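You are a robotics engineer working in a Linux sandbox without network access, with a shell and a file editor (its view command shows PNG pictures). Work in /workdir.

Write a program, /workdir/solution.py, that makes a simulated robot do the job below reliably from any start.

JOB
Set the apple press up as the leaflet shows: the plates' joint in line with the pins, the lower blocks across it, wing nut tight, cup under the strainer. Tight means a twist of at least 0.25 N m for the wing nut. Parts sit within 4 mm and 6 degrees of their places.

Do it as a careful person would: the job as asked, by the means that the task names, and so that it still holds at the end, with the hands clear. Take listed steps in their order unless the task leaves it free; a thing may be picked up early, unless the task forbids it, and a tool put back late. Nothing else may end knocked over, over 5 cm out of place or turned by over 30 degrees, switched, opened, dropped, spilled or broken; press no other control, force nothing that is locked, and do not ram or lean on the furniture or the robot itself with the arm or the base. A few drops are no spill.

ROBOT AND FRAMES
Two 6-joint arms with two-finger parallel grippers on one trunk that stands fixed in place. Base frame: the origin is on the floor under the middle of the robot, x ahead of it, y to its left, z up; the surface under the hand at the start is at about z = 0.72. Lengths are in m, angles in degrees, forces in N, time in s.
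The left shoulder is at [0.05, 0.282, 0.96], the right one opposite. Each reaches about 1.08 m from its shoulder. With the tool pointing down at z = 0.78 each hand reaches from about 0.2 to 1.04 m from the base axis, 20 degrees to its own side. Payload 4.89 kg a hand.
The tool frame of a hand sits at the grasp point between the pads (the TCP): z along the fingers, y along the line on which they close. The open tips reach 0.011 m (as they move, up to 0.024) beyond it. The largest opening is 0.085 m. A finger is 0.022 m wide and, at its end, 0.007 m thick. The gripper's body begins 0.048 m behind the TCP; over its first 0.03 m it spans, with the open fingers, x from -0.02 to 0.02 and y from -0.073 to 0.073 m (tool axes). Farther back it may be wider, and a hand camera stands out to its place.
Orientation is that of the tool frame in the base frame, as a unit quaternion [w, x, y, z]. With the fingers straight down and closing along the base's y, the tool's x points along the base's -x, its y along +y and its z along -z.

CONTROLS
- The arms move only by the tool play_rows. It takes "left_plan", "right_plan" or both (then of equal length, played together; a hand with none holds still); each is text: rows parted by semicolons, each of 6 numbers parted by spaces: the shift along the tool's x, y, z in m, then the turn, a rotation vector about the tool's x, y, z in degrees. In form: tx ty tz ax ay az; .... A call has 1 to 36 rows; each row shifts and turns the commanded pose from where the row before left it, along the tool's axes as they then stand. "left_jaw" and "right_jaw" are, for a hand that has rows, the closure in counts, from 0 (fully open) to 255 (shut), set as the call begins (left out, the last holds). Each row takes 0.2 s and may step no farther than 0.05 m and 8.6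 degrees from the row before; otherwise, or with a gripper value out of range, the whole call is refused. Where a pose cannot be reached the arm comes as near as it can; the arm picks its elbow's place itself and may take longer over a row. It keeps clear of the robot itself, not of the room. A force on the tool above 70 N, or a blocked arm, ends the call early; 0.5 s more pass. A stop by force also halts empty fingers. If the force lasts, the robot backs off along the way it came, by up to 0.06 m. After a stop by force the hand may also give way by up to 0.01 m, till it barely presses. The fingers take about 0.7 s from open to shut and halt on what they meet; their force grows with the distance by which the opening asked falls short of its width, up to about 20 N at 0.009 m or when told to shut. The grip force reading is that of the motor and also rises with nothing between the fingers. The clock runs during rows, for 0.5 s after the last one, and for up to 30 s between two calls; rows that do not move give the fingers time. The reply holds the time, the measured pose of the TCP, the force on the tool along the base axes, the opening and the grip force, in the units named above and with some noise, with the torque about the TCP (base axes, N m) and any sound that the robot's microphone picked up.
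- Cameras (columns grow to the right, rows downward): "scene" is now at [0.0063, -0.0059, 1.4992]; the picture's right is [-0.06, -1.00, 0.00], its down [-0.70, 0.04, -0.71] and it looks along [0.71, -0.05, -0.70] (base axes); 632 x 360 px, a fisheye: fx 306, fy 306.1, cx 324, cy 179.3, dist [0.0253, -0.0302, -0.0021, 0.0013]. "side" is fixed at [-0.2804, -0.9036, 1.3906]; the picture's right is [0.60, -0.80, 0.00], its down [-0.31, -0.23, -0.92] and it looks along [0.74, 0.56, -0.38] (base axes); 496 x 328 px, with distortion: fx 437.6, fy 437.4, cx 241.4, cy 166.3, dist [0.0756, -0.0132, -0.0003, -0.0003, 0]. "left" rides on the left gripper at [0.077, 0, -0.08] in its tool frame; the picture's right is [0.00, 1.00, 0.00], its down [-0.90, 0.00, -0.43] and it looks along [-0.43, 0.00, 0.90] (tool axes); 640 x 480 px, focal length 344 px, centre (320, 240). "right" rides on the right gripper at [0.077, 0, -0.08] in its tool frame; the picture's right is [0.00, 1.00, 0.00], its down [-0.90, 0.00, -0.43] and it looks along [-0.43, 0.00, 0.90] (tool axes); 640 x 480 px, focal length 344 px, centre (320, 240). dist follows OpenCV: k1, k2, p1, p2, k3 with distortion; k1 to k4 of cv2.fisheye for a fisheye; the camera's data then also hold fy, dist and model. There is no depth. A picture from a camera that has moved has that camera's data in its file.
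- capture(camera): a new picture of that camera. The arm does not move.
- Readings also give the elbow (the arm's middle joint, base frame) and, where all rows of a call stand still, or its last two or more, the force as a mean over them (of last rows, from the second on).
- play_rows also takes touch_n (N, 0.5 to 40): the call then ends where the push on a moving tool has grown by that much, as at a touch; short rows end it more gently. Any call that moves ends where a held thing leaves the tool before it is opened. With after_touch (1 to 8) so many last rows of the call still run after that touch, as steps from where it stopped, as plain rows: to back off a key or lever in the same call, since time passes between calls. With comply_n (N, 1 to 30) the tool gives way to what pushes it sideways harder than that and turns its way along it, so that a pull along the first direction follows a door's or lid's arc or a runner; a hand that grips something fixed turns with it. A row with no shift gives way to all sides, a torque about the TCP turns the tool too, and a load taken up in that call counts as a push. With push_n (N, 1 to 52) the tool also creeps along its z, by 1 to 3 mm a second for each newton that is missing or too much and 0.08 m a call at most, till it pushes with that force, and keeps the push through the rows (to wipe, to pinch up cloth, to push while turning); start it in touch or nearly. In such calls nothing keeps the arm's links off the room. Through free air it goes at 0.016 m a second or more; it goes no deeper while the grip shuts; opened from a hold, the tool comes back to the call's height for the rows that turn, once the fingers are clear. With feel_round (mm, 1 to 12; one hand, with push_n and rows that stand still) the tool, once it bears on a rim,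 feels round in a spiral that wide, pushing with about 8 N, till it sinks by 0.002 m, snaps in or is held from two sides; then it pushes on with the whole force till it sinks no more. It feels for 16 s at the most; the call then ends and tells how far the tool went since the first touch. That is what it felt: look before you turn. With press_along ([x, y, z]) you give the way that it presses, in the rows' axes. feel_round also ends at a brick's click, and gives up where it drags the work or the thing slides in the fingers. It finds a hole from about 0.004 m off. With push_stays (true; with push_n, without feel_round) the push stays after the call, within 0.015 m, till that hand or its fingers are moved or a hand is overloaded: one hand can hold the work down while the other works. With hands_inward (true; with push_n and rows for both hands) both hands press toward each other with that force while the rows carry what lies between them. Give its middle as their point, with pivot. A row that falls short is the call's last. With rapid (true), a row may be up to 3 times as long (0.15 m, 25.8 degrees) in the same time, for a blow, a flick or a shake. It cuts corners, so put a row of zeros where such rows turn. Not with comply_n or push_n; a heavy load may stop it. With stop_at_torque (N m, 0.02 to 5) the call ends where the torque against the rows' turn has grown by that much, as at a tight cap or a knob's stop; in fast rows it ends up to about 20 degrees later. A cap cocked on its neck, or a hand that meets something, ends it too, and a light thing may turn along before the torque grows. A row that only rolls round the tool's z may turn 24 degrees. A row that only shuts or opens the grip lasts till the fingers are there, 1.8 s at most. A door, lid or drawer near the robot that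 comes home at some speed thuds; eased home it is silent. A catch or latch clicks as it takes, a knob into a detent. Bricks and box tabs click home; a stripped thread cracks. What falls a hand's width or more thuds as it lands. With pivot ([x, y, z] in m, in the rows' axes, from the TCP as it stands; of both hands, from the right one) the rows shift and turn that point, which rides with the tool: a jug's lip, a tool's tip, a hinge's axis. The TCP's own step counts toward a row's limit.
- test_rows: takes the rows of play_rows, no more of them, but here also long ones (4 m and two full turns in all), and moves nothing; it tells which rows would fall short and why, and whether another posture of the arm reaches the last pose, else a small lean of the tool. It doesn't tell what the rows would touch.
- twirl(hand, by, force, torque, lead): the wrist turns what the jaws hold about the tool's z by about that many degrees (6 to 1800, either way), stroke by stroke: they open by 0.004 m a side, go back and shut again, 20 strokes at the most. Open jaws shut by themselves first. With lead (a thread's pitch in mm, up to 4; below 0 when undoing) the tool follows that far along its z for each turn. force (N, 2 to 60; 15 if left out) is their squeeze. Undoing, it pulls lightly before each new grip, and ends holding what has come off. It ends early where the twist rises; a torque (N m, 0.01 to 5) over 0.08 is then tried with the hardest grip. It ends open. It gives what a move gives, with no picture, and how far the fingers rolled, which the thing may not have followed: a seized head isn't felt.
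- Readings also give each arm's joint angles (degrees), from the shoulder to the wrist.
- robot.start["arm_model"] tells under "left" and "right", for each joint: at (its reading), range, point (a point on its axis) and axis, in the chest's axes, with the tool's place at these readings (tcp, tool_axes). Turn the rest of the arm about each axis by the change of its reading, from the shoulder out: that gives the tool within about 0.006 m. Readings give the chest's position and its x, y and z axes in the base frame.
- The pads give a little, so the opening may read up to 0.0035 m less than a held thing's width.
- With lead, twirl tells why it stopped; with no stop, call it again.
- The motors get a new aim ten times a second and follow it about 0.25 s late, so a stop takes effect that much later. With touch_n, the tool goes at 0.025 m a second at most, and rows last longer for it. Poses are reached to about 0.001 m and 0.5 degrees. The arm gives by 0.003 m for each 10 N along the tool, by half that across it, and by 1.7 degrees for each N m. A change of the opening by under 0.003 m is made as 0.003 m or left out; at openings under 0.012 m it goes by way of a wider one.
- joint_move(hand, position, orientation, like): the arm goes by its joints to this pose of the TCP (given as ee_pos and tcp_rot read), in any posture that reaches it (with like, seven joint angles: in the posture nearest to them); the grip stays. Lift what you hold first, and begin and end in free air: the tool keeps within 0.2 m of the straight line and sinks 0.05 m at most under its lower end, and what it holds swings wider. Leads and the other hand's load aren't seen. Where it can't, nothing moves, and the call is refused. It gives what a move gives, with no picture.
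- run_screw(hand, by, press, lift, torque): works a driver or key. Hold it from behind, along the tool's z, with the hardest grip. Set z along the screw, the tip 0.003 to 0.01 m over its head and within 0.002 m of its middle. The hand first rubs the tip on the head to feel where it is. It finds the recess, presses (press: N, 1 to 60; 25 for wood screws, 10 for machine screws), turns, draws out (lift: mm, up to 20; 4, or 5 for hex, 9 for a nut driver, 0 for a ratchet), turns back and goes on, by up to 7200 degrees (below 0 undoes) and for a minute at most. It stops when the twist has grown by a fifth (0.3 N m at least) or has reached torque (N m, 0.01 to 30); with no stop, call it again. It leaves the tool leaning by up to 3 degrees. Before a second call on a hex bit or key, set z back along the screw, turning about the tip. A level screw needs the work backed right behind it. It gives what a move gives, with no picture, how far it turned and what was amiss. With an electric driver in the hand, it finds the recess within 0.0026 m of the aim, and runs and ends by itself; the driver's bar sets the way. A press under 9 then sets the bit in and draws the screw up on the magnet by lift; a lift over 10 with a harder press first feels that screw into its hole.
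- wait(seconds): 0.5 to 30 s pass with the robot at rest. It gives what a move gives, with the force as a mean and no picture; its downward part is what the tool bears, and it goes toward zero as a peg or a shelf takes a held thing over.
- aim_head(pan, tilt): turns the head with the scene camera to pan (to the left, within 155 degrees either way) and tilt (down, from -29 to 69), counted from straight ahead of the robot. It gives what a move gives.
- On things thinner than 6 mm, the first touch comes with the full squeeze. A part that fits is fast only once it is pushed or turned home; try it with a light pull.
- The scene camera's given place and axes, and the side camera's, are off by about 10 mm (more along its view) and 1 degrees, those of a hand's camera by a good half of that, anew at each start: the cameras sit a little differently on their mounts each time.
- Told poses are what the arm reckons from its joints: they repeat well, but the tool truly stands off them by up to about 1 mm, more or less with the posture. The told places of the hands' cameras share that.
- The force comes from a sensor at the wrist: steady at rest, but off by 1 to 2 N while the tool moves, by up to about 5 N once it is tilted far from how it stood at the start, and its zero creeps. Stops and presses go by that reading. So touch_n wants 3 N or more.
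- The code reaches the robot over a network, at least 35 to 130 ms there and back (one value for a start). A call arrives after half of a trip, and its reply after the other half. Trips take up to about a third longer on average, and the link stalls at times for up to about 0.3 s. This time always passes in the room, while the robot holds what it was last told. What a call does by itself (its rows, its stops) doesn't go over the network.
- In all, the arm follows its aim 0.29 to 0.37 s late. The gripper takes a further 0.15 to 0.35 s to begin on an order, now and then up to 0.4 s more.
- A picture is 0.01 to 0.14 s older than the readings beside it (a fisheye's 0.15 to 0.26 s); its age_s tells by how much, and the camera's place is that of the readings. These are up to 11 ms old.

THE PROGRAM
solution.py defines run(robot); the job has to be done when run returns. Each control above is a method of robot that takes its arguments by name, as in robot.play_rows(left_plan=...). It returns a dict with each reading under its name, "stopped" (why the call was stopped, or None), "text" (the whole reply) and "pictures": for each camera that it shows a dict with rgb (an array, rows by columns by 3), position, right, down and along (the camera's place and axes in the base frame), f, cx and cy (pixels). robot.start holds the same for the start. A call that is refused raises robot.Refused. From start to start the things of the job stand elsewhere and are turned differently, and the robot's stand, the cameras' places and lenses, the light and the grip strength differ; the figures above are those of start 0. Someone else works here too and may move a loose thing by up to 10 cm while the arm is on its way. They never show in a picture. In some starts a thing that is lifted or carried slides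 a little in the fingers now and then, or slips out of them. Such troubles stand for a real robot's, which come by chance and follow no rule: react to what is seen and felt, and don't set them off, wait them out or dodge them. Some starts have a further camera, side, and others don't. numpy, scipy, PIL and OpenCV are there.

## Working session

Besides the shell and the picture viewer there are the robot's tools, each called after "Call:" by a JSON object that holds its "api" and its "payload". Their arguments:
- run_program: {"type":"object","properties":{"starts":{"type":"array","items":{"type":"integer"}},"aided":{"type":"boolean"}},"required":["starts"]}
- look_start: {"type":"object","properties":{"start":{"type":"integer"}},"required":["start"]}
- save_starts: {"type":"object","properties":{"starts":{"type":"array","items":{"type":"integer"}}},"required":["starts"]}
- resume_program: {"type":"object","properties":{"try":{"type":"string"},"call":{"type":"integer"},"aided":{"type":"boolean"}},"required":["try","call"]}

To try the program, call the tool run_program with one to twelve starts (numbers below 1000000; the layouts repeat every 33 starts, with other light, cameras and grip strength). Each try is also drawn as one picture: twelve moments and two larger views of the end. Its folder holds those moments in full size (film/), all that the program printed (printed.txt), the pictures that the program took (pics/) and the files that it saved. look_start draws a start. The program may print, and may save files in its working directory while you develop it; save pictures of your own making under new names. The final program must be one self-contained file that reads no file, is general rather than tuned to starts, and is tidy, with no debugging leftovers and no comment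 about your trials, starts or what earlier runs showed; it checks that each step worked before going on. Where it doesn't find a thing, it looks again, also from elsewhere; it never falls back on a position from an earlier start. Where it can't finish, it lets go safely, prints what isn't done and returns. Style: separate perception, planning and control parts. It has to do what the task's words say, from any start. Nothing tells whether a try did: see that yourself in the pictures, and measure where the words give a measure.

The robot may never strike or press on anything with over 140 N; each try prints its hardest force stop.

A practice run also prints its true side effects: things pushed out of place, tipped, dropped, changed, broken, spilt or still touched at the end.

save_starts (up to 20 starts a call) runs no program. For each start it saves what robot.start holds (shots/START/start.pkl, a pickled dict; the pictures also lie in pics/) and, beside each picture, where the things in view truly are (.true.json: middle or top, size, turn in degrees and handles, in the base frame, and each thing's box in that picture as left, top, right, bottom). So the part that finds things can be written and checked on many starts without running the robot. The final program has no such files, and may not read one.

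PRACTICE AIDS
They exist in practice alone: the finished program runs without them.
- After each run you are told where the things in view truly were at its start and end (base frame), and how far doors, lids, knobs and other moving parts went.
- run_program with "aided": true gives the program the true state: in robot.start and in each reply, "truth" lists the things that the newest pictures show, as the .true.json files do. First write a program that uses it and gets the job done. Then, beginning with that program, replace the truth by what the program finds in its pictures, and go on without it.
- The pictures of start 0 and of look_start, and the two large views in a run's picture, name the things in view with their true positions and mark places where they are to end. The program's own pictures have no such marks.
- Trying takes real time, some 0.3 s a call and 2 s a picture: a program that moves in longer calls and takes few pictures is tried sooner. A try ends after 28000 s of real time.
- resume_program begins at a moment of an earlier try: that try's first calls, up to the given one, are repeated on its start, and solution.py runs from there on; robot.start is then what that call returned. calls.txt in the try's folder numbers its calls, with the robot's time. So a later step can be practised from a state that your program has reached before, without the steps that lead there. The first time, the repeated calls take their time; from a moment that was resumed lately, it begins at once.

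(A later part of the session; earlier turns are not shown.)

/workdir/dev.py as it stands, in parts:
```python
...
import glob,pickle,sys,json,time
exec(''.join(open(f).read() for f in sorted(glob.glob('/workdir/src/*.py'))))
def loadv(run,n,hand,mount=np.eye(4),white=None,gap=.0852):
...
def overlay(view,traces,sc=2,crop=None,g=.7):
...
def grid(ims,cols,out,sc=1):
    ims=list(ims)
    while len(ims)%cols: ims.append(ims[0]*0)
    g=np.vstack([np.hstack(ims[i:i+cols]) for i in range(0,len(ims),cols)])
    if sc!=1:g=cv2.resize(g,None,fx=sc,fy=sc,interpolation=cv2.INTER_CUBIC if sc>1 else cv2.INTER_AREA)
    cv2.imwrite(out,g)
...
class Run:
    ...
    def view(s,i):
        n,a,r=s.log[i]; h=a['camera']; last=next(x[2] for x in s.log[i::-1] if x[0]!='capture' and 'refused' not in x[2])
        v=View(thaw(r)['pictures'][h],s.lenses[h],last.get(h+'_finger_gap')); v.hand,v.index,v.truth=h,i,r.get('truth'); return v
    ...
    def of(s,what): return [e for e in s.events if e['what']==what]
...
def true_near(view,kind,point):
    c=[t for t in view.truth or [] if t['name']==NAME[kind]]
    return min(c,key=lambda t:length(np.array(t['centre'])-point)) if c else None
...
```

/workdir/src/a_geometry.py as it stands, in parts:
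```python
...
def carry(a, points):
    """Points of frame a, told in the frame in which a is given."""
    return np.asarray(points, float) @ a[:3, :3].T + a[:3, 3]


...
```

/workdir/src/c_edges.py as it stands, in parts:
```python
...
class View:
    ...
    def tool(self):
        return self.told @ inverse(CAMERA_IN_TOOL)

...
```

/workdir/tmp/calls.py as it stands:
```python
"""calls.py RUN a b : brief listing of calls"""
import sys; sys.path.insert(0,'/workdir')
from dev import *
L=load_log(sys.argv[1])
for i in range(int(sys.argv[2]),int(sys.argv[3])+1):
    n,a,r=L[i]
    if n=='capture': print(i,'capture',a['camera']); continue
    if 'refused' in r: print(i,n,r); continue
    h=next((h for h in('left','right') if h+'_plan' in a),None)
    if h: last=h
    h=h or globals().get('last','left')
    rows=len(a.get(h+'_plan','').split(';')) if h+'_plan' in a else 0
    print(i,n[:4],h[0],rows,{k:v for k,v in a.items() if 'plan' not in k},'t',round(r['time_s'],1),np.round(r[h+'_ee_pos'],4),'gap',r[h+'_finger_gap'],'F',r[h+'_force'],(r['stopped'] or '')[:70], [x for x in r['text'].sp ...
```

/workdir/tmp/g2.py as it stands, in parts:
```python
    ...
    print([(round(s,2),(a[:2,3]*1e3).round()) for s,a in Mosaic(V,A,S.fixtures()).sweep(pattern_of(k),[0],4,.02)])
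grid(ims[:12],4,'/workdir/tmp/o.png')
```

```bash
cd /workdir; cat > tmp/v1.py <<'EOF'
import sys; sys.path.insert(0,'/workdir')
from dev import *
R=Run(sys.argv[1]); ims=[]
for i in map(int,sys.argv[2:]):
    v=R.view(i); im=np.ascontiguousarray(overlay(v,[],1)); cv2.putText(im,str(i),(8,24),0,.8,(0,255,255),2); ims.append(im)
grid(ims,min(len(ims),3 if len(ims)>4 else 2),'/workdir/tmp/o.png')
EOF
python tmp/v1.py 025_start19 400 412 420; cp tmp/o.png tmp/o1.png; python tmp/v1.py 025_start17 90 101 123 134;  cp tmp/o.png tmp/o2.png; python tmp/v1.py 025_start15 403 406 415 418; python tmp/calls.py 025_start17 78 134
```

```text
78 capture left
79 play l 1 {} t 211.6 [0.7217 0.409  0.8484] gap 0.0285 F [0.7, -0.7, 0.4]  []
80 wait l 0 {'seconds': 0.5} t 212.8 [0.7214 0.4089 0.8483] gap 0.0285 F [0.5, -0.9, 0.6]  []
81 play l 1 {} t 213.8 [0.7216 0.4108 0.8463] gap 0.0285 F [0.6, -1.0, 0.4]  []
82 wait l 0 {'seconds': 0.5} t 214.8 [0.7216 0.4108 0.8464] gap 0.0285 F [0.8, -1.1, 0.3]  []
83 play l 1 {} t 215.8 [0.7214 0.4102 0.8417] gap 0.0285 F [0.5, -0.6, 0.2]  []
84 play l 11 {'touch_n': 5.0} t 218.8 [0.7216 0.4104 0.8016] gap 0.0285 F [0.9, -0.9, 0.5]  []
85 play l 3 {'left_jaw': 255} t 220.7 [0.7216 0.4104 0.8016] gap 0.0147 F [0.9, -0.7, 0.4]  []
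86 play l 3 {} t 222.1 [0.7216 0.4105 0.8414] gap 0.0147 F [0.7, -1.1, -0.4]  []
87 play l 36 {} t 230.3 [0.7387 0.044  0.9731] gap 0.0147 F [0.6, 0.3, -0.4]  []
88 play l 6 {} t 232.2 [ 0.7866 -0.0394  0.9781] gap 0.0147 F [0.0, 0.2, -0.4]  []
89 wait l 0 {'seconds': 0.5} t 233.3 [ 0.7866 -0.0395  0.9781] gap 0.0147 F [0.1, 0.1, -0.4]  []
90 capture left
91 play l 35 {} t 241.9 [ 0.7869 -0.043   0.9757] gap 0.0147 F [0.2, -0.1, -0.3]  []
92 wait l 0 {'seconds': 0.5} t 243.0 [ 0.7869 -0.043   0.9757] gap 0.0147 F [0.4, -0.2, -0.3]  []
93 play l 1 {} t 244.0 [ 0.788  -0.0421  0.9769] gap 0.0147 F [0.6, -0.2, -0.2]  []
94 play l 5 {'touch_n': 5.0} t 245.8 [ 0.788  -0.0419  0.9565] gap 0.0147 F [0.6, -0.7, -0.1]  []
95 wait l 0 {'seconds': 0.5} t 246.8 [ 0.788  -0.0419  0.9563] gap 0.0147 F [0.7, -0.7, -0.1]  []
96 play l 1 {} t 247.8 [ 0.788  -0.0418  0.9562] gap 0.0147 F [0.3, -0.7, 0.0]  []
97 play l 26 {'touch_n': 5.0} t 253.4 [ 0.7883 -0.0413  0.9121] gap 0.0145 F [0.5, -0.2, 0.1] stopped in row 25 (left hand): the force on the tool changed by as muc []
98 play l 7 {} t 255.6 [ 0.788  -0.0421  0.9761] gap 0.0145 F [0.1, -0.1, -0.5]  []
99 play l 1 {} t 256.6 [ 0.788  -0.042   0.9761] gap 0.0145 F [-0.1, -0.3, -0.5]  []
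100 wait l 0 {'seconds': 0.5} t 257.7 [ 0.788  -0.042   0.9761] gap 0.0145 F [-0.1, -0.3, -0.6]  []
101 capture left
102 play l 35 {} t 266.4 [ 0.7894 -0.0388  0.9774] gap 0.0145 F [0.2, -0.1, -0.3]  []
103 wait l 0 {'seconds': 0.5} t 267.4 [ 0.7894 -0.0388  0.9776] gap 0.0145 F [0.1, 0.1, -0.4]  []
104 play l 1 {} t 268.4 [ 0.7893 -0.0388  0.9784] gap 0.0145 F [0.0, -0.3, -0.3]  []
105 play l 5 {'touch_n': 5.0} t 270.2 [ 0.7896 -0.0389  0.9589] gap 0.0145 F [0.0, -0.1, 0.5]  []
106 wait l 0 {'seconds': 0.5} t 271.3 [ 0.7895 -0.0389  0.9584] gap 0.0145 F [0.0, 0.1, 0.5]  []
107 play l 1 {} t 272.3 [ 0.7893 -0.0383  0.958 ] gap 0.0145 F [-0.1, -0.7, 0.1]  []
108 play l 26 {'touch_n': 5.0} t 277.4 [ 0.7894 -0.0386  0.9209] gap 0.0147 F [-0.3, -0.4, 0.1] stopped in row 23 (left hand): the force on the tool changed by as muc []
109 play l 6 {} t 279.4 [ 0.7897 -0.0385  0.9783] gap 0.0147 F [0.2, -0.2, -0.8]  []
110 play l 1 {} t 280.3 [ 0.7898 -0.0386  0.9783] gap 0.0147 F [0.2, -0.3, -0.6]  []
111 wait l 0 {'seconds': 0.5} t 281.4 [ 0.7898 -0.0385  0.9783] gap 0.0147 F [0.1, -0.2, -0.8]  []
112 capture left
113 play l 1 {} t 283.0 [ 0.7889 -0.0383  0.9781] gap 0.0147 F [0.2, -0.2, -1.1]  []
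114 wait l 0 {'seconds': 0.5} t 284.1 [ 0.7889 -0.0383  0.9782] gap 0.0147 F [0.1, -0.1, -0.9]  []
115 play l 1 {} t 285.1 [ 0.7879 -0.0373  0.9781] gap 0.0147 F [0.2, -0.2, -0.1]  []
116 play l 5 {'touch_n': 5.0} t 286.8 [ 0.7877 -0.0374  0.9578] gap 0.0147 F [-0.3, -0.1, -0.5]  []
117 wait l 0 {'seconds': 0.5} t 287.9 [ 0.7877 -0.0374  0.9579] gap 0.0147 F [-0.2, -0.1, -0.2]  []
118 play l 1 {} t 288.9 [ 0.7876 -0.0376  0.9578] gap 0.0147 F [-0.1, -0.1, 0.2]  []
119 play l 26 {'touch_n': 5.0} t 294.2 [ 0.7876 -0.0375  0.9184] gap 0.0147 F [-0.2, -0.5, 0.2] stopped in row 24 (left hand): the force on the tool changed by as muc []
120 play l 6 {} t 296.2 [ 0.7881 -0.0383  0.9785] gap 0.0147 F [0.3, 0.2, -0.5]  []
121 play l 1 {} t 297.2 [ 0.7881 -0.0383  0.9783] gap 0.0147 F [0.3, 0.3, -0.4]  []
122 wait l 0 {'seconds': 0.5} t 298.3 [ 0.7881 -0.0383  0.9784] gap 0.0147 F [0.4, 0.2, -0.5]  []
123 capture left
124 play l 30 {} t 305.8 [ 0.7806 -0.0523  0.9755] gap 0.0147 F [1.2, -1.7, 0.6]  []
125 wait l 0 {'seconds': 0.5} t 306.9 [ 0.7806 -0.0522  0.9756] gap 0.0147 F [1.1, -1.6, 0.6]  []
126 play l 1 {} t 307.9 [ 0.7817 -0.0525  0.9757] gap 0.0147 F [1.2, -1.5, 0.3]  []
127 play l 5 {'touch_n': 5.0} t 309.6 [ 0.7819 -0.0523  0.9562] gap 0.0147 F [1.1, -1.5, 1.0]  []
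128 wait l 0 {'seconds': 0.5} t 310.7 [ 0.7819 -0.0523  0.9563] gap 0.0147 F [1.1, -1.6, 1.0]  []
129 play l 1 {} t 311.7 [ 0.7806 -0.0522  0.955 ] gap 0.0147 F [1.4, -1.7, 0.7]  []
130 play l 26 {'touch_n': 5.0} t 317.7 [ 0.7796 -0.0511  0.9052] gap 0.0147 F [1.0, -1.7, 0.8]  []
131 play l 2 {'left_jaw': 190} t 319.0 [ 0.7796 -0.0511  0.9052] gap 0.0213 F [0.9, -1.7, 0.8]  []
132 play l 4 {} t 320.7 [ 0.7657 -0.0732  0.9535] gap 0.0213 F [1.6, -1.8, 0.6]  []
133 wait l 0 {'seconds': 0.5} t 321.8 [ 0.7655 -0.0733  0.9536] gap 0.0213 F [1.8, -1.5, 0.7]  []
134 capture left
```

View /workdir/tmp/o1.png

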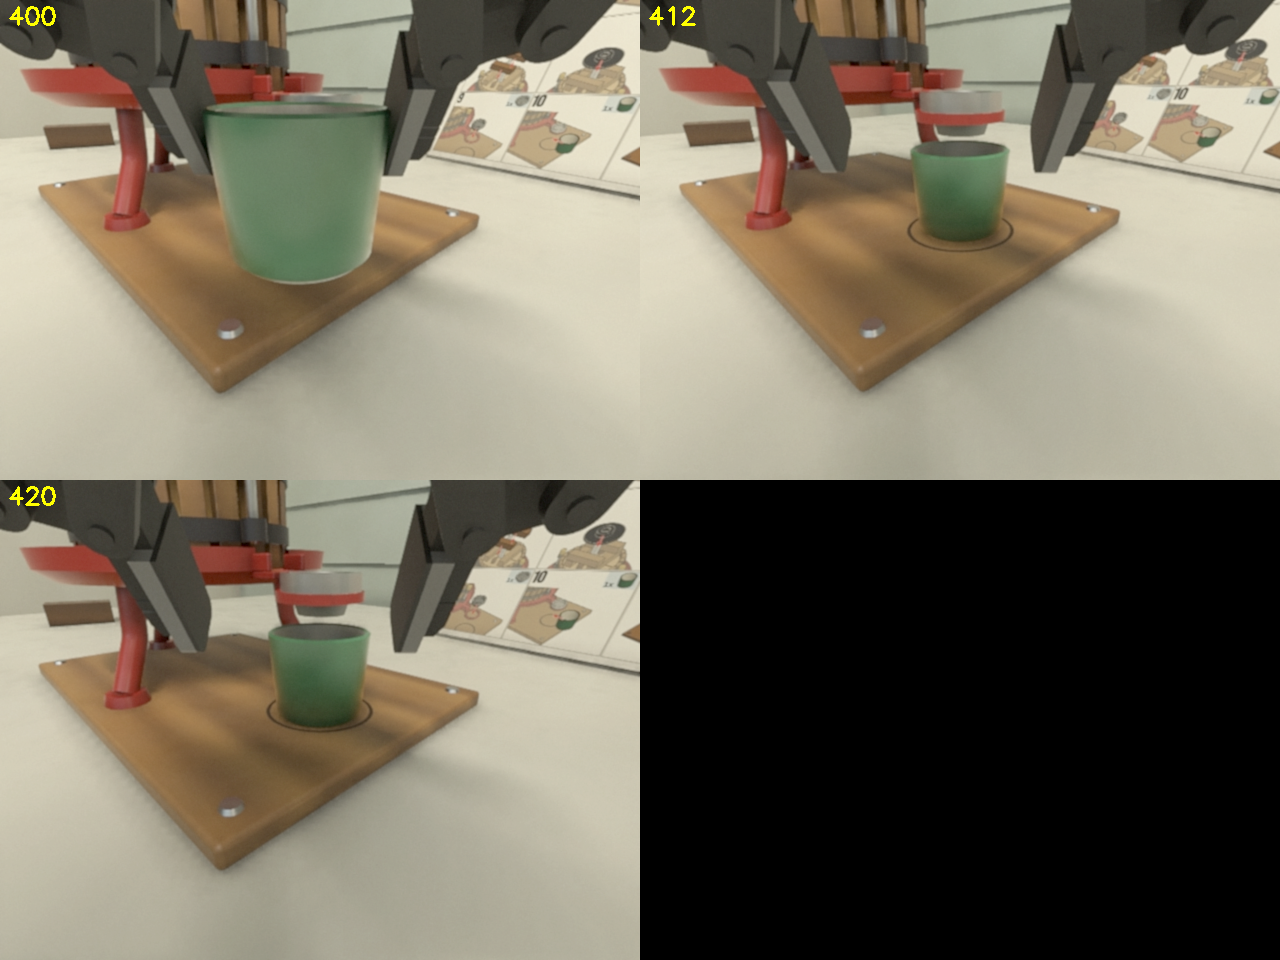

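View /workdir/tmp/o2.png

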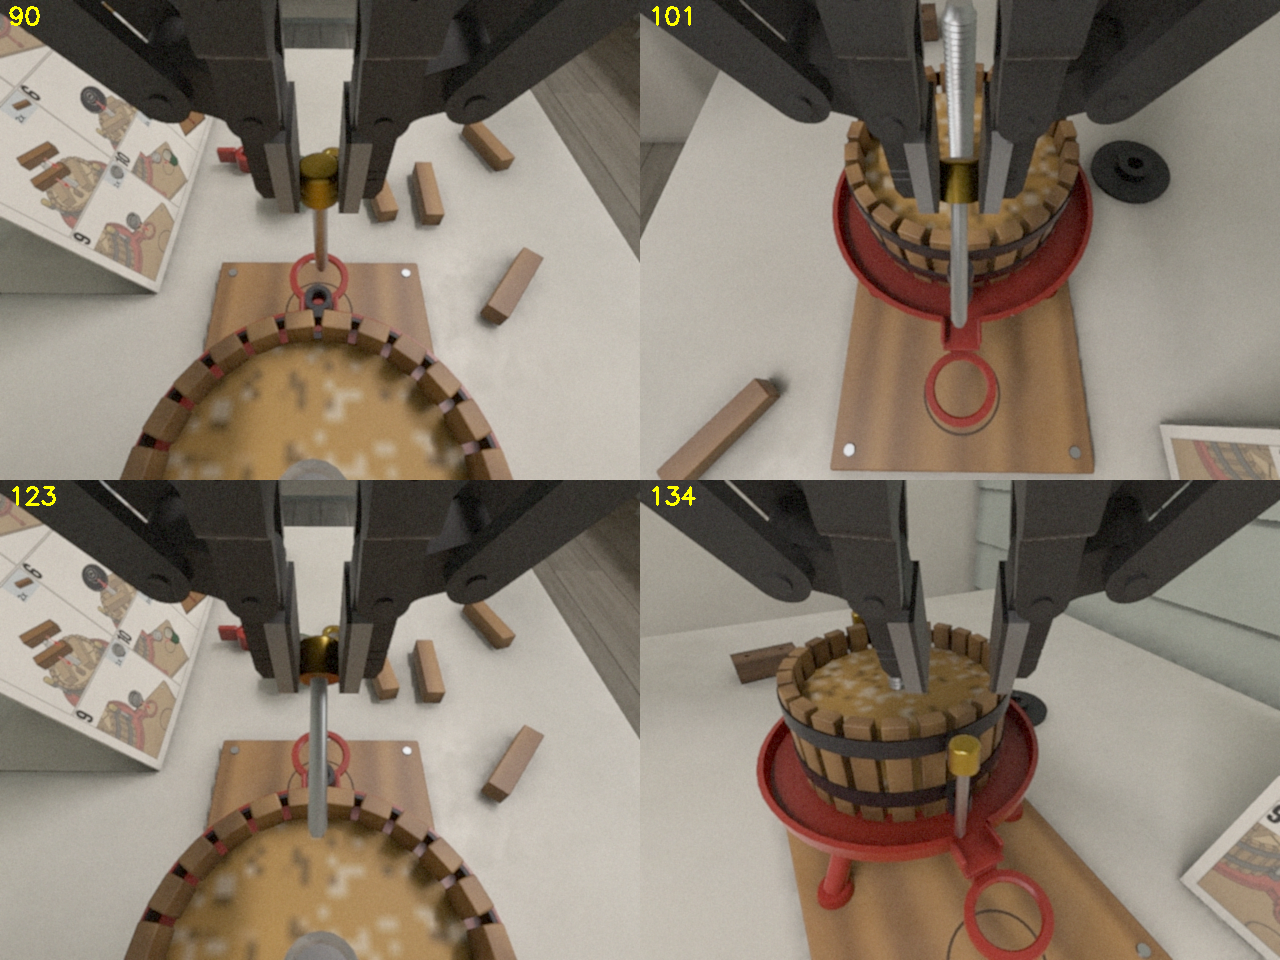

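View /workdir/tmp/o.png

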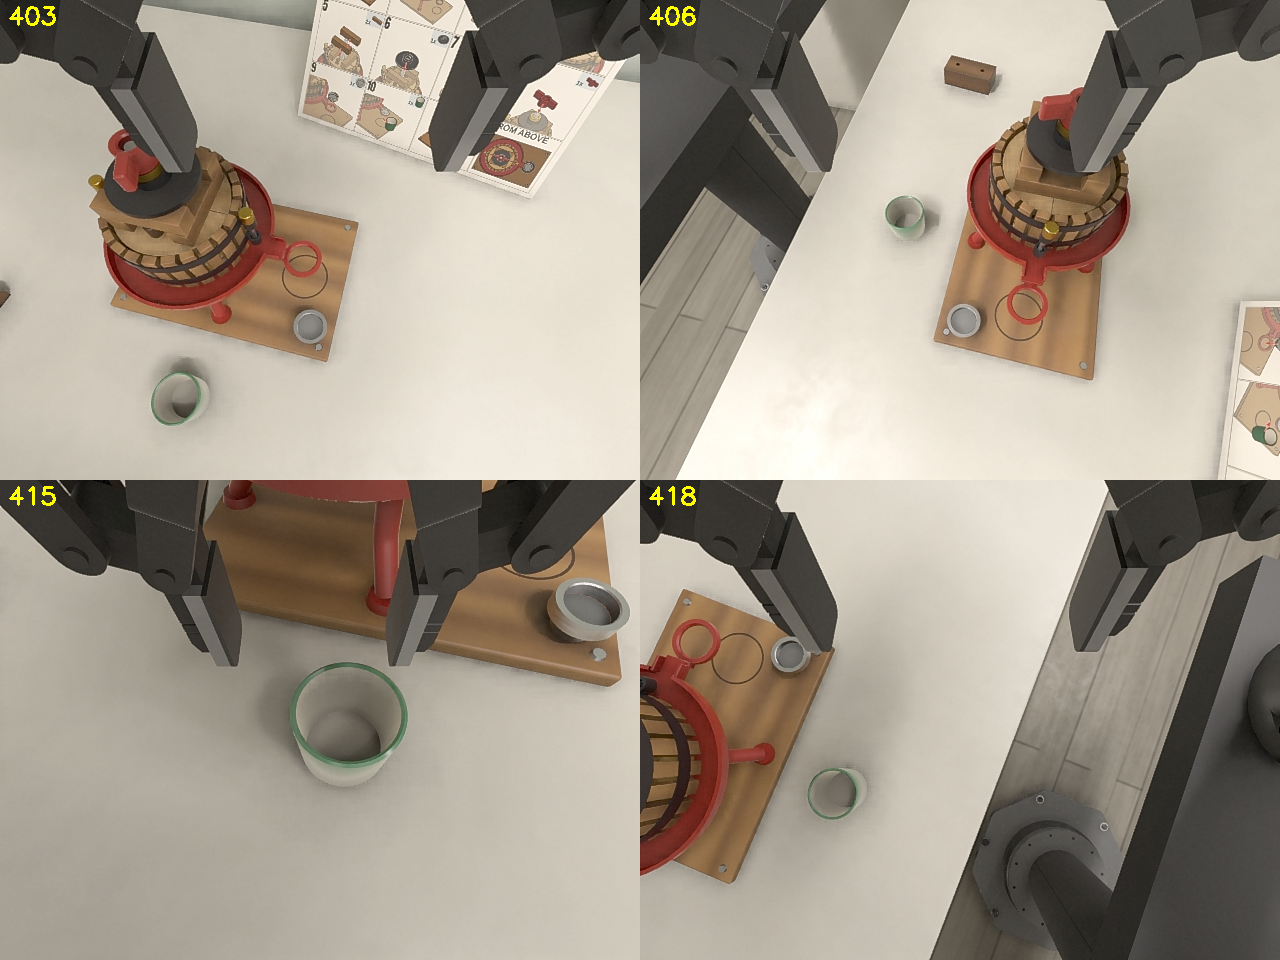

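```bash
cd /workdir; cat > tmp/p1.py <<'EOF'
import sys; sys.path.insert(0,'/workdir')
from dev import *
R=Run('025_start17')
for e in R.of('sight_held'):
    v=R.view(e['index']); t=true_near(v,'pin',v.tool[:3,3]); at=e['result']
    mid=carry(at,(0,0,.0334))
    print(e['index'],round(e['support'],2),'est mid',mid.round(4),'axis',at[:3,2].round(3), t and {k:t[k] for k in t if k not in('name',)})
EOF
python tmp/p1.py; python tmp/calls.py 025_start17 276 298; cat src/c_edges.py
```

```text
64 0.8 est mid [0.7893 0.1312 0.9337] axis [-0.002  0.011  1.   ] {'centre': [0.789, 0.13, 0.934], 'size': [0.015, 0.015, 0.066], 'yaw': 171.0, 'tilt': 0, 'foot_top_z': [0.901, 0.967]}
90 0.82 est mid [ 0.7853 -0.0457  0.9341] axis [0.013 0.163 0.987] {'centre': [0.786, -0.044, 0.934], 'size': [0.015, 0.015, 0.066], 'yaw': -159.0, 'tilt': 1, 'foot_top_z': [0.901, 0.967]}
101 0.54 est mid [ 0.7874 -0.0514  0.9308] axis [0.005 0.163 0.987] {'centre': [0.788, -0.057, 0.938], 'size': [0.015, 0.015, 0.066], 'yaw': 19.0, 'tilt': 44, 'foot_top_z': [0.907, 0.969]}
112 0.54 est mid [ 0.7899 -0.0378  0.9318] axis [-0.014 -0.001  1.   ] {'centre': [0.79, -0.021, 0.947], 'size': [0.015, 0.015, 0.066], 'yaw': -167.0, 'tilt': 64, 'foot_top_z': [0.923, 0.97]}
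123 0.73 est mid [ 0.788  -0.0357  0.9319] axis [-0.026 -0.317  0.948] {'centre': [0.788, -0.021, 0.947], 'size': [0.015, 0.015, 0.066], 'yaw': -168.0, 'tilt': 66, 'foot_top_z': [0.925, 0.97]}
276 0.77 est mid [ 0.7873 -0.0423  0.9344] axis [0.008 0.003 1.   ] {'centre': [0.787, -0.04, 0.932], 'size': [0.015, 0.015, 0.066], 'yaw': 17.0, 'tilt': 2, 'foot_top_z': [0.898, 0.965]}
287 0.77 est mid [ 0.7868 -0.0407  0.935 ] axis [-0.001 -0.002  1.   ] {'centre': [0.787, -0.04, 0.933], 'size': [0.015, 0.015, 0.066], 'yaw': 16.0, 'tilt': 4, 'foot_top_z': [0.899, 0.967]}
298 0.75 est mid [ 0.7856 -0.041   0.9354] axis [-0.006  0.     1.   ] {'centre': [0.786, -0.04, 0.933], 'size': [0.015, 0.015, 0.066], 'yaw': 16.0, 'tilt': 4, 'foot_top_z': [0.899, 0.966]}
309 0.74 est mid [ 0.7866 -0.0431  0.9354] axis [-0.005  0.011  1.   ] {'centre': [0.787, -0.041, 0.933], 'size': [0.015, 0.015, 0.066], 'yaw': 16.0, 'tilt': 4, 'foot_top_z': [0.899, 0.966]}
320 0.74 est mid [ 0.7863 -0.0396  0.9361] axis [-0.001 -0.     1.   ] {'centre': [0.786, -0.039, 0.934], 'size': [0.015, 0.015, 0.066], 'yaw': 16.0, 'tilt': 5, 'foot_top_z': [0.9, 0.967]}
331 0.74 est mid [ 0.7881 -0.0404  0.9352] axis [ 0.009 -0.006  1.   ] {'centre': [0.788, -0.04, 0.933], 'size': [0.015, 0.015, 0.066], 'yaw': 16.0, 'tilt': 4, 'foot_top_z': [0.899, 0.967]}
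342 0.72 est mid [ 0.7859 -0.0431  0.9358] axis [0.    0.006 1.   ] {'centre': [0.786, -0.042, 0.933], 'size': [0.015, 0.015, 0.066], 'yaw': 16.0, 'tilt': 5, 'foot_top_z': [0.9, 0.967]}
353 0.74 est mid [ 0.7859 -0.0398  0.935 ] axis [-0.006 -0.006  1.   ] {'centre': [0.786, -0.039, 0.933], 'size': [0.015, 0.015, 0.066], 'yaw': 16.0, 'tilt': 5, 'foot_top_z': [0.899, 0.966]}
364 0.73 est mid [ 0.788  -0.0421  0.9356] axis [ 0.003 -0.002  1.   ] {'centre': [0.788, -0.041, 0.933], 'size': [0.015, 0.015, 0.066], 'yaw': 16.0, 'tilt': 5, 'foot_top_z': [0.899, 0.967]}
375 0.78 est mid [ 0.7278 -0.4444  0.8269] axis [-0.005 -0.019  1.   ] {'centre': [0.728, -0.444, 0.825], 'size': [0.015, 0.015, 0.066], 'yaw': -90.0, 'tilt': 5, 'foot_top_z': [0.791, 0.858]}
276 capture right
277 play r 1 {} t 818.0 [ 0.7875 -0.0428  0.9851] gap 0.0145 F [-1.1, 0.1, 0.5]  []
278 wait r 0 {'seconds': 0.5} t 819.1 [ 0.7875 -0.0428  0.985 ] gap 0.0145 F [-0.8, 0.3, 0.8]  []
279 play r 1 {} t 820.1 [ 0.7866 -0.0418  0.986 ] gap 0.0145 F [-0.4, 0.3, 0.4]  []
280 play r 5 {'touch_n': 5.0} t 821.9 [ 0.7865 -0.042   0.9657] gap 0.0145 F [-0.7, 0.5, 0.9]  []
281 wait r 0 {'seconds': 0.5} t 822.9 [ 0.7865 -0.042   0.9657] gap 0.0145 F [-1.1, 0.6, 0.9]  []
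282 play r 1 {} t 823.9 [ 0.7865 -0.042   0.9657] gap 0.0145 F [-0.9, 0.5, 1.0]  []
283 play r 26 {'touch_n': 5.0} t 829.6 [ 0.7868 -0.0412  0.923 ] gap 0.0145 F [-0.5, -0.1, 1.9] stopped in row 25 (right hand): the force on the tool changed by as mu []
284 play r 7 {} t 831.8 [ 0.7865 -0.042   0.9856] gap 0.0145 F [-0.1, -0.4, 0.6]  []
285 play r 1 {} t 832.7 [ 0.7867 -0.042   0.9855] gap 0.0145 F [-0.4, -0.4, 0.2]  []
286 wait r 0 {'seconds': 0.5} t 833.8 [ 0.7867 -0.042   0.9855] gap 0.0145 F [-0.2, -0.4, 0.1]  []
287 capture right
288 play r 1 {} t 835.3 [ 0.7858 -0.0416  0.9851] gap 0.0145 F [-0.3, -0.2, 0.5]  []
289 wait r 0 {'seconds': 0.5} t 836.4 [ 0.7859 -0.0417  0.9852] gap 0.0145 F [-0.3, 0.0, 0.5]  []
290 play r 1 {} t 837.6 [ 0.7859 -0.0427  0.986 ] gap 0.0145 F [-0.3, 0.5, 0.3]  []
291 play r 5 {'touch_n': 5.0} t 839.4 [ 0.786  -0.0427  0.9662] gap 0.0145 F [-0.9, 0.4, 0.8]  []
292 wait r 0 {'seconds': 0.5} t 840.5 [ 0.786  -0.0427  0.9663] gap 0.0145 F [-1.0, 0.4, 0.8]  []
293 play r 1 {} t 841.4 [ 0.786  -0.0428  0.9662] gap 0.0145 F [-0.9, 0.0, 0.3]  []
294 play r 26 {'touch_n': 5.0} t 847.2 [ 0.7865 -0.0423  0.9229] gap 0.0145 F [0.2, -0.1, 1.4] stopped in row 26 (right hand): the force on the tool changed by as mu []
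295 play r 7 {} t 849.3 [ 0.7848 -0.0418  0.9854] gap 0.0145 F [-0.4, 0.2, -0.1]  []
296 play r 1 {} t 850.3 [ 0.7849 -0.0418  0.9853] gap 0.0145 F [-0.4, -0.2, 0.1]  []
297 wait r 0 {'seconds': 0.5} t 851.4 [ 0.7849 -0.0418  0.9854] gap 0.0145 F [-0.4, 0.2, 0.2]  []
298 capture right
# =============================================================================
# Perception: fitting models to the edges in a picture
# =============================================================================

CAMERA_IN_TOOL = pose((0.077, 0, -0.08), np.array([[0, -0.90229, -0.43113], [1, 0, 0], [0, -0.43113, 0.90229]]))
PAINT_NAMES = list(PAINTS)
PAINT_COLOURS = np.array([PAINTS[name] or (np.nan,) * 3 for name in PAINT_NAMES])
UNKNOWN = PAINT_NAMES.index("unknown")


def mount_pose(values):
    """A camera's offset from its told place, from millimetres and degrees."""
    return pose(np.asarray(values[:3]) / 1000, values[3:6])


@dataclass
class Lens:
    """What has been learnt about a camera."""
    mount: np.ndarray = field(default_factory=lambda: np.eye(4))  # its offset from its told place
    drift: np.ndarray = field(default_factory=lambda: np.eye(4))  # takes its arm's reckoning to that of the other arm
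    white: np.ndarray = None  # the table's colour in its pictures


class View:
    """A picture with its camera. gap is the opening of the hand that carries the camera, if one does."""

    def __init__(self, picture, lens, gap=None):
        self.lens, self.gap = lens, gap
        axes = Rotation.from_matrix(np.c_[picture["right"], picture["down"], picture["along"]]).as_matrix()
        self.given = pose(picture["position"], axes)
        self.focal, self.middle = picture["f"], np.array([picture["cx"], picture["cy"]]) - 0.5
        self.rgb = picture["rgb"]
        if picture.get("model") == "fisheye":
            fisheye = self.matrix
            self.middle = np.array([450.0, 250.0])
            self.rgb = cv2.fisheye.undistortImage(self.rgb, fisheye, np.array(picture["dist"]), Knew=self.matrix,
                                                  new_size=(900, 500))
        self.size = np.array(self.rgb.shape[1::-1])

    @property
    def told(self):
        return self.lens.drift @ self.given

    @property
    def tool(self):
        return self.told @ inverse(CAMERA_IN_TOOL)

    @property
    def camera(self):
        return self.told @ self.lens.mount

    @property
    def matrix(self):
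        return np.array([[self.focal, 0, self.middle[0]], [0, self.focal, self.middle[1]], [0, 0, 1.0]])

    @property
    def image(self):
        """The colours as shares of the table's."""
        white = table_colour(self.rgb) if self.lens.white is None else self.lens.white
        return cv2.GaussianBlur(self.rgb.astype(np.float32), (0, 0), 0.6) / white.astype(np.float32)

    def pixels(self, points):
        """Pixels of points that are given in the camera's frame."""
        return self.focal * points[..., :2] / np.maximum(points[..., 2:], 1e-3) + self.middle

    def rays(self, pixels, camera):
        flat = (pixels - self.middle) / self.focal
        return unit(np.c_[flat, np.ones(len(flat))]) @ camera[:3, :3].T

    def fingers(self):
        return [] if self.gap is None else finger_bodies(self.tool, self.gap)

    def clear(self, bodies):
        """A mask of the picture: 1 away from its border, the fingers and the bodies."""
        columns, rows = self.size // 4
        pixels = np.stack(np.meshgrid(np.arange(columns), np.arange(rows)), -1).reshape(-1, 2) * 4 + 1.5
        depth, _ = cast(self.camera[:3, 3], self.rays(pixels, self.camera), [*self.fingers(), *bodies])
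        free = np.isinf(depth).reshape(rows, columns) & self.rgb[:4 * rows:4, :4 * columns:4].any(2)
        free = cv2.erode(free.astype(np.float32), np.ones((3, 3)), borderValue=0)
        return cv2.resize(free, tuple(map(int, self.size)))


def table_colour(rgb):
    """The commonest light colour of a picture."""
    pixels = rgb[::4, ::4].reshape(-1, 3).astype(float)
    lightness = pixels.min(1)
    return np.median(pixels[lightness >= np.percentile(lightness, 70)], axis=0)


def cast(eye, rays, bodies):
    """Distance and paint of what rays meet first among bodies, each a shape and a pose."""
    depth, paint = np.full(len(rays), np.inf), np.zeros(len(rays), int)
    for shape, at in bodies:
        local_eye, local_rays = carry(inverse(at), eye), rays @ at[:3, :3]
        for solid in shape:
            reach = solid.hit(local_eye, local_rays)
            nearer = reach < depth
            depth[nearer], paint[nearer] = reach[nearer], PAINT_NAMES.index(solid.paint)
    return depth, paint


def sample(image, pixels):
    pixels = pixels.astype(np.float32)
    return cv2.remap(image, pixels[..., 0], pixels[..., 1], cv2.INTER_LINEAR, borderMode=cv2.BORDER_REPLICATE)


class Trace:
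    """The visible edge points of one body in one view, and the steps in colour found across them."""

    def __init__(self, view, image, camera, body, bodies, span):
        shape, at = body
        eye = camera[:3, 3]
        edges = [(*edge, k, j) for k, solid in enumerate(shape)
                 for j, edge in enumerate(solid.edges(carry(inverse(at), eye)))]
        points, tangents = (np.vstack([edge[i] for edge in edges]) for i in (0, 1))
        source = np.vstack([np.tile(edge[2:], (len(edge[0]), 1)) for edge in edges])
        seen = carry(inverse(camera) @ at, points)
        pixels = view.pixels(seen)
        along = view.pixels(carry(inverse(camera) @ at, points + 0.001 * tangents)) - pixels
        rays = carry(at, points) - eye
        reach = np.linalg.norm(rays, axis=1)
        keep = (seen[:, 2] > 0.03) & (pixels > 4).all(1) & (pixels < view.size - 5).all(1)
        keep &= np.linalg.norm(along, axis=1) * reach > 0.0002 * view.focal
        keep[keep] = cast(eye, unit(rays[keep]), bodies)[0] > reach[keep] - 0.0008
        along = unit(along[keep])
        normals = np.c_[-along[:, 1], along[:, 0]]
        ahead, behind = (cast(eye, view.rays(pixels[keep] + s * normals, camera), bodies)[1] for s in (0.8, -0.8))
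        clear = (ahead != UNKNOWN) & (behind != UNKNOWN)
        keep[keep] = clear
        self.view, self.points, self.source, self.pixels = view, points[keep], source[keep], pixels[keep]
        self.normals = normals[clear]
        self.contrast = (PAINT_COLOURS[ahead] - PAINT_COLOURS[behind])[clear]
        self.outline = (ahead != behind)[clear]
        self.offsets = np.arange(-span - 1, span + 1.01, 0.5)
        self.steps = self.strengths = np.zeros((len(self.points), 1))
        if len(self.points):
            self.search(image, along[clear])

    def search(self, image, along):
        """Notes place and strength of every step in colour of the expected kind across each point."""
        grid = self.pixels[:, None] + self.offsets[None, :, None] * self.normals[:, None]
        profile = sum(sample(image, grid + s * along[:, None]) for s in (-1.2, 0, 1.2)) / 3
        light = np.clip(profile.mean(2).max(1), 0.5, 1)
        slope = (profile[:, 2:] - profile[:, :-2]) / light[:, None, None]
        known = np.nan_to_num(np.linalg.norm(self.contrast, axis=1)) > 0.2
        signed = np.einsum("nsc,nc->ns", slope, unit(np.nan_to_num(self.contrast)))
        response = np.where(known[:, None], signed, np.linalg.norm(slope, axis=2))
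        left, mid, right = response[:, :-2], response[:, 1:-1], response[:, 2:]
        peak = (mid > left) & (mid >= right) & (mid > 0.015)
        self.steps = self.offsets[2:-2] + 0.25 * (left - right) / np.minimum(left - 2 * mid + right, -1e-9) * peak
        strength = np.where(peak, mid, 0)
        self.strengths = strength ** 2 / (strength ** 2 + 0.07 ** 2) * np.where(self.outline, 1, 0.5)[:, None]

    def moved(self, body_in_camera):
        """How far each point has moved across its edge, in pixels."""
        return ((self.view.pixels(carry(body_in_camera, self.points)) - self.pixels) * self.normals).sum(1)

    def matches(self, moved, width):
        """The likeliest step for each point, and its weight."""
        likely = self.strengths * np.exp(-0.5 * ((self.steps - moved[:, None]) / width) ** 2)
        best = likely.argmax(1)[:, None]
        return np.take_along_axis(self.steps, best, 1)[:, 0], np.take_along_axis(likely, best, 1)[:, 0]


@dataclass
class Fit:
    values: np.ndarray
    support: float  # how much of the visible outline lies on edges of the picture, 0 to 1
    points: int  # how many outline points were visible
    traces: list


def fit_edges(views, stage, start, spread, spans, context=()):
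    """Finds the values for which stage(values, view), a camera pose and bodies, agrees best with the views.

    spread tells how far each value may lie from start; spans are the search widths in pixels, round by round.
    """
    start, spread = np.array(start, float), np.array(spread, float)
    values, images = start.copy(), [view.image for view in views]

    def motions(trial):
        staged = [stage(trial, view) for view in views]
        placed = [inverse(camera) @ at for camera, bodies in staged for _, at in bodies]
        return [trace.moved(at) for trace, at in zip(traces, placed)]

    def matched(moved, width):
        pairs = [trace.matches(part, width) for trace, part in zip(traces, moved)]
        return (np.concatenate(column) for column in zip(*pairs))

    for span in spans:
        traces = []
        for view, image in zip(views, images):
            camera, bodies = stage(values, view)
            others = [body for body in view.fingers() if not any(body[0] is shape for shape, _ in bodies)]
            traces += [Trace(view, image, camera, body, [*bodies, *context, *others], span) for body in bodies]
        cuts = np.cumsum([len(trace.points) for trace in traces])[:-1]
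        slopes = np.array([np.concatenate(motions(values + 0.01 * step)) / 0.01 for step in np.diag(spread)]).T
        change = np.zeros(len(values))
        for width in np.geomspace(span / 2, max(span / 5, 0.7), 8):
            targets, weights = matched(np.split(slopes @ change, cuts), width)
            weighted = slopes.T * weights / max(1.5, width ** 2)
            change = np.linalg.solve(weighted @ slopes + np.eye(len(values)),
                                     weighted @ targets - (values - start) / spread)
        values = values + change * spread
    _, weights = matched(motions(values), 1.2)
    outline = np.concatenate([trace.outline for trace in traces])
    return Fit(values, float(weights[outline].sum() / max(outline.sum(), 1)), int(outline.sum()), traces)
```

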